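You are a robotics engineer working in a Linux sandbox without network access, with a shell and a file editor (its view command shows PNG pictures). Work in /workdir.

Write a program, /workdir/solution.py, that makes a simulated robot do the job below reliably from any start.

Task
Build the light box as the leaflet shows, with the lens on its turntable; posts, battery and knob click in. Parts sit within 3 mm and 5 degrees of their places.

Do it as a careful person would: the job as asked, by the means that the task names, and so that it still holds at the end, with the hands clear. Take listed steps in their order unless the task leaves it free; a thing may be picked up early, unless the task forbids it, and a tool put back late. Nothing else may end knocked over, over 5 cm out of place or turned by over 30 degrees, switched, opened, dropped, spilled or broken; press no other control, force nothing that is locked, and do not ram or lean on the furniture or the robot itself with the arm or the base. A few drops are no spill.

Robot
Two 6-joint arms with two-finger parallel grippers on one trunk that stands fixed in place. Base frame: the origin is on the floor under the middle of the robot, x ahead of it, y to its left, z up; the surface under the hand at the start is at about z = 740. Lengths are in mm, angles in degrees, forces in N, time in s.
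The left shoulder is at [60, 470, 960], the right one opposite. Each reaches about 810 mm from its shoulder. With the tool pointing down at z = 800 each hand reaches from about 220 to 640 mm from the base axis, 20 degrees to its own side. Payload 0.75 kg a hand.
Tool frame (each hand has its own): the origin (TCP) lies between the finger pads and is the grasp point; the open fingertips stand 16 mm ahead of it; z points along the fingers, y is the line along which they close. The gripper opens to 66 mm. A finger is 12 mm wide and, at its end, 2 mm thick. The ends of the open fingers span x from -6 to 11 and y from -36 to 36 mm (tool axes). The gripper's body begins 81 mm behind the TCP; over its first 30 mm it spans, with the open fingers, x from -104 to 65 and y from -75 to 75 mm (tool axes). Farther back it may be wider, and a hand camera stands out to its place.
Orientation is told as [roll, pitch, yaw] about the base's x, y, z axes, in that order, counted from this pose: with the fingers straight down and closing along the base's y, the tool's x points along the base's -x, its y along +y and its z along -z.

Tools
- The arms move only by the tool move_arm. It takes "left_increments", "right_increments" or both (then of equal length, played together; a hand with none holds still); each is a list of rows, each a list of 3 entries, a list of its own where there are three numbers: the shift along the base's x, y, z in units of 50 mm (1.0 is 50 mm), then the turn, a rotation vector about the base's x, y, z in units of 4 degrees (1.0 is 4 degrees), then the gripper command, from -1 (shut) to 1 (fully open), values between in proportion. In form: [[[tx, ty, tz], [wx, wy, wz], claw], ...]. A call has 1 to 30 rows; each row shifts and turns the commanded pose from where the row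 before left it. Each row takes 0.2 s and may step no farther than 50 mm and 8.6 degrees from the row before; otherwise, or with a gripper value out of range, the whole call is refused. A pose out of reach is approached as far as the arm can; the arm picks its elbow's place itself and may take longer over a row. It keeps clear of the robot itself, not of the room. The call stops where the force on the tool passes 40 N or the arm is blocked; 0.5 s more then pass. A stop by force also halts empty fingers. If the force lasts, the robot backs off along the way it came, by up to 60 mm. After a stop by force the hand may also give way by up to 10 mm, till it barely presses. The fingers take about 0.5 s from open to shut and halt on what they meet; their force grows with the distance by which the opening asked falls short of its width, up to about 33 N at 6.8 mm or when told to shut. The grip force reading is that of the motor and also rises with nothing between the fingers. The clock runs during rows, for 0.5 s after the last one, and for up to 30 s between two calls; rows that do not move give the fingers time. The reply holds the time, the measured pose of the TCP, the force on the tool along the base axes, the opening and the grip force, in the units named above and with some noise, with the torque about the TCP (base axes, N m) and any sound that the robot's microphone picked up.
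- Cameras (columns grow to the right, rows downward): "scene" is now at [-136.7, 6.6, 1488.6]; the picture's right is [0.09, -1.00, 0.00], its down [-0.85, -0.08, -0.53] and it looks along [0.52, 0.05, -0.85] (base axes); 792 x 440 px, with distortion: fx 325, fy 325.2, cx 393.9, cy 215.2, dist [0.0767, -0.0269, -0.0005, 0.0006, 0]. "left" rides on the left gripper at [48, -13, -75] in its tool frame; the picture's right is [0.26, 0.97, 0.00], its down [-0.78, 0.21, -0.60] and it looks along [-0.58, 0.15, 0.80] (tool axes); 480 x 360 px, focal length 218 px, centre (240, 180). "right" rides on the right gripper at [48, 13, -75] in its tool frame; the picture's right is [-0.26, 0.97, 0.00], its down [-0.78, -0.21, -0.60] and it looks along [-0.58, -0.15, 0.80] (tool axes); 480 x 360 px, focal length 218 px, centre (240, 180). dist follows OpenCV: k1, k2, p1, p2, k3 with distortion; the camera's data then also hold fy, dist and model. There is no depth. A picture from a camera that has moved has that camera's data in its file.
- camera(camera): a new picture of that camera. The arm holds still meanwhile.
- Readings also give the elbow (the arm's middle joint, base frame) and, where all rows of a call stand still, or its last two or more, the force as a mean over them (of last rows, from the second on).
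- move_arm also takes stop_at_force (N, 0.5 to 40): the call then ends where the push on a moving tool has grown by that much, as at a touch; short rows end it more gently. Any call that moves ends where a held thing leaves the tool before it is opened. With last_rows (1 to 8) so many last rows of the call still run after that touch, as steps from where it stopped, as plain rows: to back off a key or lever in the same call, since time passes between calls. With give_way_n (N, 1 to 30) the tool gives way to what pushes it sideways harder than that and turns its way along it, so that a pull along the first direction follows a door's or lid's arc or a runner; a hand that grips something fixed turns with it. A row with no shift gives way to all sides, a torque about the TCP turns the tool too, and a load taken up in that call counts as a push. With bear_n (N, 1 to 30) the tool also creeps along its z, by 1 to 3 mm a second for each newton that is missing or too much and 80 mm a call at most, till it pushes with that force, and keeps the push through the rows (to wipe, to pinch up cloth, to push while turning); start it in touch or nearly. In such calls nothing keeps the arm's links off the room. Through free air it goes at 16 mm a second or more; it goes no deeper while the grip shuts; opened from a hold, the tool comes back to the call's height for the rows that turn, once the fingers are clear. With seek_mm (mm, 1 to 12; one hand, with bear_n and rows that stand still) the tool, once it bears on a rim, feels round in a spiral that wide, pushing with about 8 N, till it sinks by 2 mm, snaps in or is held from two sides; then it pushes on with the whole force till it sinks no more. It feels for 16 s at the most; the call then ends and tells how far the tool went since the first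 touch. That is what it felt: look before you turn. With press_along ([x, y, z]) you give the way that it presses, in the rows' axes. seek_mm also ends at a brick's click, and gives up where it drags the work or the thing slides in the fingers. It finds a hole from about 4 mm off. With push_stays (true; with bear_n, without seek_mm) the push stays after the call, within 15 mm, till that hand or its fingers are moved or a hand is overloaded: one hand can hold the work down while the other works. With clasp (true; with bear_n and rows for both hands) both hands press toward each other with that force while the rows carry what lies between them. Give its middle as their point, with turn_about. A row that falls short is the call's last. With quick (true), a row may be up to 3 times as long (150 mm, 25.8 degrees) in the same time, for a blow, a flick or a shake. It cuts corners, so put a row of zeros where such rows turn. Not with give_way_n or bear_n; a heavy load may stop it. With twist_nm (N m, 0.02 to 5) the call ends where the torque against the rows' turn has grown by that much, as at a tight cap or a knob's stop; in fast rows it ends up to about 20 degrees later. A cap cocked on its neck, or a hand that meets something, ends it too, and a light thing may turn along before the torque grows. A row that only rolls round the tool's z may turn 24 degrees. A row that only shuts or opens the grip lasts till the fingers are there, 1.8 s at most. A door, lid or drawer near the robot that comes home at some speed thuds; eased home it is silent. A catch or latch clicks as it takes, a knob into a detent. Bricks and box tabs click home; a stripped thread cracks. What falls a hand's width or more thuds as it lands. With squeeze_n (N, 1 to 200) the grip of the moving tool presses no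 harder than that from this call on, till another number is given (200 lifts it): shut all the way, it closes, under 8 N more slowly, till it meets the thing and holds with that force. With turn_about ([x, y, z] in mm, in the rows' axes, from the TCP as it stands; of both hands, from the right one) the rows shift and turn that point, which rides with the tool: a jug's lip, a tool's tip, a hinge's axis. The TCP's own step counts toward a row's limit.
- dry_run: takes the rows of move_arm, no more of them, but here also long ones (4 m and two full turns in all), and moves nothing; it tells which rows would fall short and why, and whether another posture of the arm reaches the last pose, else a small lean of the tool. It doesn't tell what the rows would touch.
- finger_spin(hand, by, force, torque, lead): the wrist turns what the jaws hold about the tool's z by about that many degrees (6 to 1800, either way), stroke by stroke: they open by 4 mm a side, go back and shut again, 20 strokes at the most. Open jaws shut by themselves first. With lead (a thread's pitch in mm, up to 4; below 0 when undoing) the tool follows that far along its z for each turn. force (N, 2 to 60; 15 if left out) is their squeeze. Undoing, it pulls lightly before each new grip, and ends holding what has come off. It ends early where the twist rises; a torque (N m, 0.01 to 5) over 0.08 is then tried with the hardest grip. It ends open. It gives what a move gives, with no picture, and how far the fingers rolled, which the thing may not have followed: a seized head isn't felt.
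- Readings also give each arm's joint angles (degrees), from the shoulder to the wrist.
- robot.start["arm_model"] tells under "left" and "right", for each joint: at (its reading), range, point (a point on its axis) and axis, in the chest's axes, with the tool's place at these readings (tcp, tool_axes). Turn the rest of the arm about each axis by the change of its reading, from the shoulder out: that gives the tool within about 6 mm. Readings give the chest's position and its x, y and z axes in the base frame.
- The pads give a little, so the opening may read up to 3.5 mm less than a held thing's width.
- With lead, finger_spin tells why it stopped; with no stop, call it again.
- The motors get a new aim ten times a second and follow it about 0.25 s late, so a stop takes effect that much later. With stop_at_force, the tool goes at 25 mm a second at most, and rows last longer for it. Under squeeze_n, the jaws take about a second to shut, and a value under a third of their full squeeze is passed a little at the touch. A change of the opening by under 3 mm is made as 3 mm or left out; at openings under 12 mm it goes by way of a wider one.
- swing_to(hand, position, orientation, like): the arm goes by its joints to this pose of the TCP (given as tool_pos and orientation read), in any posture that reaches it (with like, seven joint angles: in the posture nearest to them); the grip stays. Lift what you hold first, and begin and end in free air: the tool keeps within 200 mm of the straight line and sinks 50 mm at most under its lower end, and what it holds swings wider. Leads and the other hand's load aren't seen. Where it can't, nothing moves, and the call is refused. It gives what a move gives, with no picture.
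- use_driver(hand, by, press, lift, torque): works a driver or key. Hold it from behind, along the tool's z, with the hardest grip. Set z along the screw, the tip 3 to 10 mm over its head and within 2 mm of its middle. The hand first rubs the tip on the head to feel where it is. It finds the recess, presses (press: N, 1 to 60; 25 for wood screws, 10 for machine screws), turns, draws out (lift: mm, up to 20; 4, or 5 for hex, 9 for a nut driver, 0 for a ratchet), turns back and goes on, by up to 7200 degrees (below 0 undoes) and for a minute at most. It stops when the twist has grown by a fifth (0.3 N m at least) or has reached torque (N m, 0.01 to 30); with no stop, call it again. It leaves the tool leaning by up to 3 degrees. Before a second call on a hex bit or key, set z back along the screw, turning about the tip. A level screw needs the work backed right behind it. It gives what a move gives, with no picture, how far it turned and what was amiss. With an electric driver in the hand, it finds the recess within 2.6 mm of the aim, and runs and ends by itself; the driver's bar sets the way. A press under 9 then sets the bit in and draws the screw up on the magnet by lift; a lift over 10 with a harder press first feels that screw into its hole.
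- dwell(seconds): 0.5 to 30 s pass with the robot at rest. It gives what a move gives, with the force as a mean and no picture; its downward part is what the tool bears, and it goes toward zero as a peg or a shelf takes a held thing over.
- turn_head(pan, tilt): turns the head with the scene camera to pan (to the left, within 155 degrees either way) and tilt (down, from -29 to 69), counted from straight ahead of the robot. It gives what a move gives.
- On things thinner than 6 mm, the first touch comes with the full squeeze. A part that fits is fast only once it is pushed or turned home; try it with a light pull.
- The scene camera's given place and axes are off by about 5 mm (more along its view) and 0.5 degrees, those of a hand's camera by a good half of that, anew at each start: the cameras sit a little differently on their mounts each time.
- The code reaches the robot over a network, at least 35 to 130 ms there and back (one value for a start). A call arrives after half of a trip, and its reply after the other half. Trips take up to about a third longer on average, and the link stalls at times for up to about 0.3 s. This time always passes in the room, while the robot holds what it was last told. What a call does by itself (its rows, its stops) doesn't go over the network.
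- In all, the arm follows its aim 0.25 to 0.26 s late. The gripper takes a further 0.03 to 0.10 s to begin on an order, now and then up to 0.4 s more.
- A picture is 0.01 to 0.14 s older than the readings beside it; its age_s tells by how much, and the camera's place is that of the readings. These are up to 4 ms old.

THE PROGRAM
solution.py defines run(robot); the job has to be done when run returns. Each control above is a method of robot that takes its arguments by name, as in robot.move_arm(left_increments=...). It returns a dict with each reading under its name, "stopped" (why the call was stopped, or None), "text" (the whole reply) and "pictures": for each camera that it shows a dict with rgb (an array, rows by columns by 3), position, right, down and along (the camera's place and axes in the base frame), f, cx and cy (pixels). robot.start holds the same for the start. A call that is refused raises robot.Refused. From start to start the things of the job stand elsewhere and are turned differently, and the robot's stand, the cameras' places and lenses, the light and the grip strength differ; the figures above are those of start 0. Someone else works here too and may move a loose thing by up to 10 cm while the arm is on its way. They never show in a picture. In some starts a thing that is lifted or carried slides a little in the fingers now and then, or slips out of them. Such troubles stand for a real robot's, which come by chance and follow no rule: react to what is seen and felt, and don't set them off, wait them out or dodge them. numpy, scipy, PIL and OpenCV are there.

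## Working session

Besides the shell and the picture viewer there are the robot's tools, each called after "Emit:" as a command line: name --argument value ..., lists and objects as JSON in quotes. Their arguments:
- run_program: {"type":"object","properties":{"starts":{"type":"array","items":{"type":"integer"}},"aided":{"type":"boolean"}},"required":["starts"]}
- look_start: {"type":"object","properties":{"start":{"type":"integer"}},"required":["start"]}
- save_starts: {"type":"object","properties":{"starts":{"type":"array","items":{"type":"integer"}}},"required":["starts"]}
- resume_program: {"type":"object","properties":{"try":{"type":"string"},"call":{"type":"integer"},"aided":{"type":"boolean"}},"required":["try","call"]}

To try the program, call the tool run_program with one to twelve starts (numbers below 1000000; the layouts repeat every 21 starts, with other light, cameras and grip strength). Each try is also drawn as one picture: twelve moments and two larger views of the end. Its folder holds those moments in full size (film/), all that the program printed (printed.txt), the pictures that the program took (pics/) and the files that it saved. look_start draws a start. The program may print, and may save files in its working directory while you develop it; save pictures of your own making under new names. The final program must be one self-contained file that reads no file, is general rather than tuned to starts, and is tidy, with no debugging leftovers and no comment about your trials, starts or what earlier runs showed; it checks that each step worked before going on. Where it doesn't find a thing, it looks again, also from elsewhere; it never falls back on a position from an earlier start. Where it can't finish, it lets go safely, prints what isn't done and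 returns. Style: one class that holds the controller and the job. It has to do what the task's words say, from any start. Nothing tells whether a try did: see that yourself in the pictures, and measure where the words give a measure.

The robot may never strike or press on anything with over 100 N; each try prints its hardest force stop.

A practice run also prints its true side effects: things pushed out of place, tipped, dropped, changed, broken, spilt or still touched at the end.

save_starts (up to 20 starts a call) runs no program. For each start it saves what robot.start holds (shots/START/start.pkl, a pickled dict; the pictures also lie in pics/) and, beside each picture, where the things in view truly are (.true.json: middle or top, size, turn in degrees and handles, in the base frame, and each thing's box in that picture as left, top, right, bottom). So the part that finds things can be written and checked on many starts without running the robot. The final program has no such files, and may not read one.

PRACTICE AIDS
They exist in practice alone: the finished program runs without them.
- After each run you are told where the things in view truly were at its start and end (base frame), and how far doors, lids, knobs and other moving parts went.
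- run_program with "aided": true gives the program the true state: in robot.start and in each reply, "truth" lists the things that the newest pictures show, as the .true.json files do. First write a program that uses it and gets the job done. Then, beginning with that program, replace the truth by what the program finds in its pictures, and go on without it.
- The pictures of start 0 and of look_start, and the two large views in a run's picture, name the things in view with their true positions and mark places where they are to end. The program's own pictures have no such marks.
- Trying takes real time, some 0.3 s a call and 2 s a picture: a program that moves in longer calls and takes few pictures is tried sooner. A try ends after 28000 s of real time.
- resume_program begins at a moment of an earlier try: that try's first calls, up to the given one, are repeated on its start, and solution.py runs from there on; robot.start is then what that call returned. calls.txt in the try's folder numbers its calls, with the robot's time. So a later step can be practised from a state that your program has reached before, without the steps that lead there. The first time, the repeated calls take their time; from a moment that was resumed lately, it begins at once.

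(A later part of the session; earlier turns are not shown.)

View /tmp/r247.png

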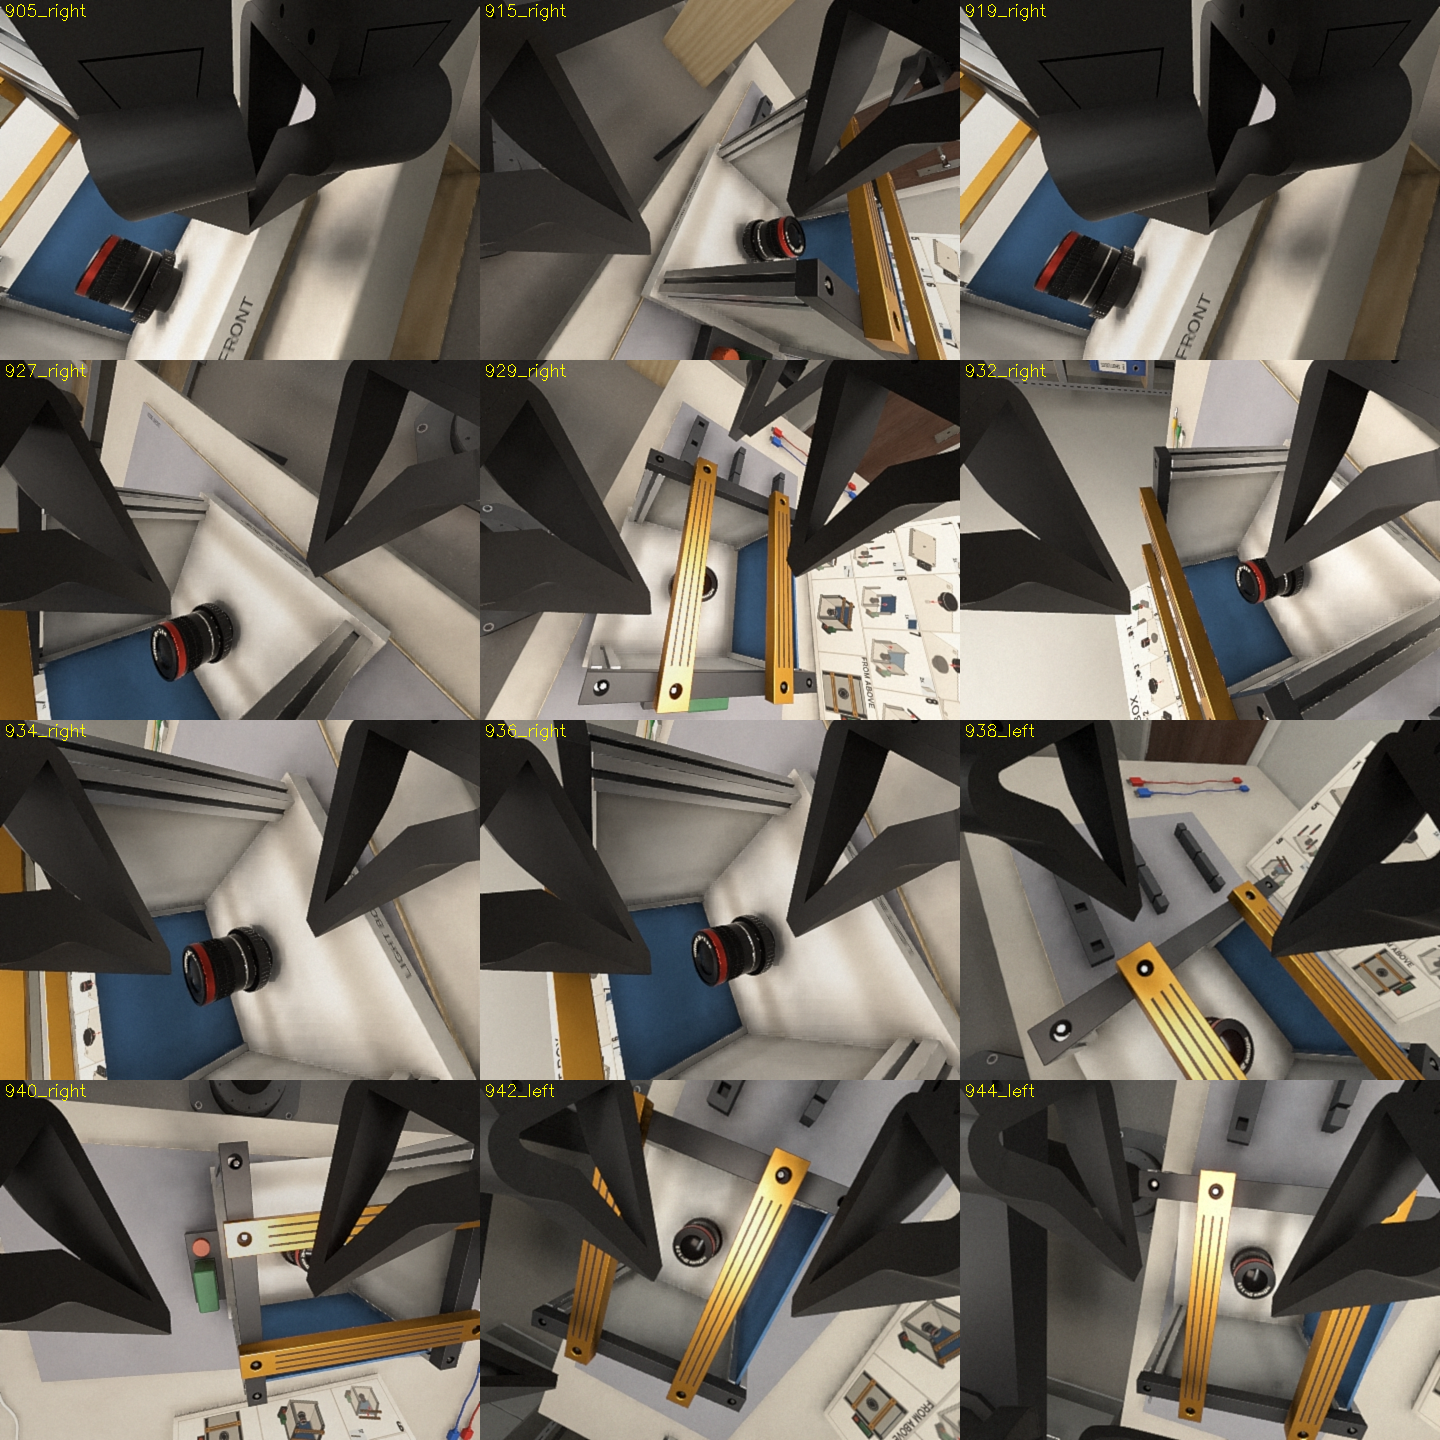

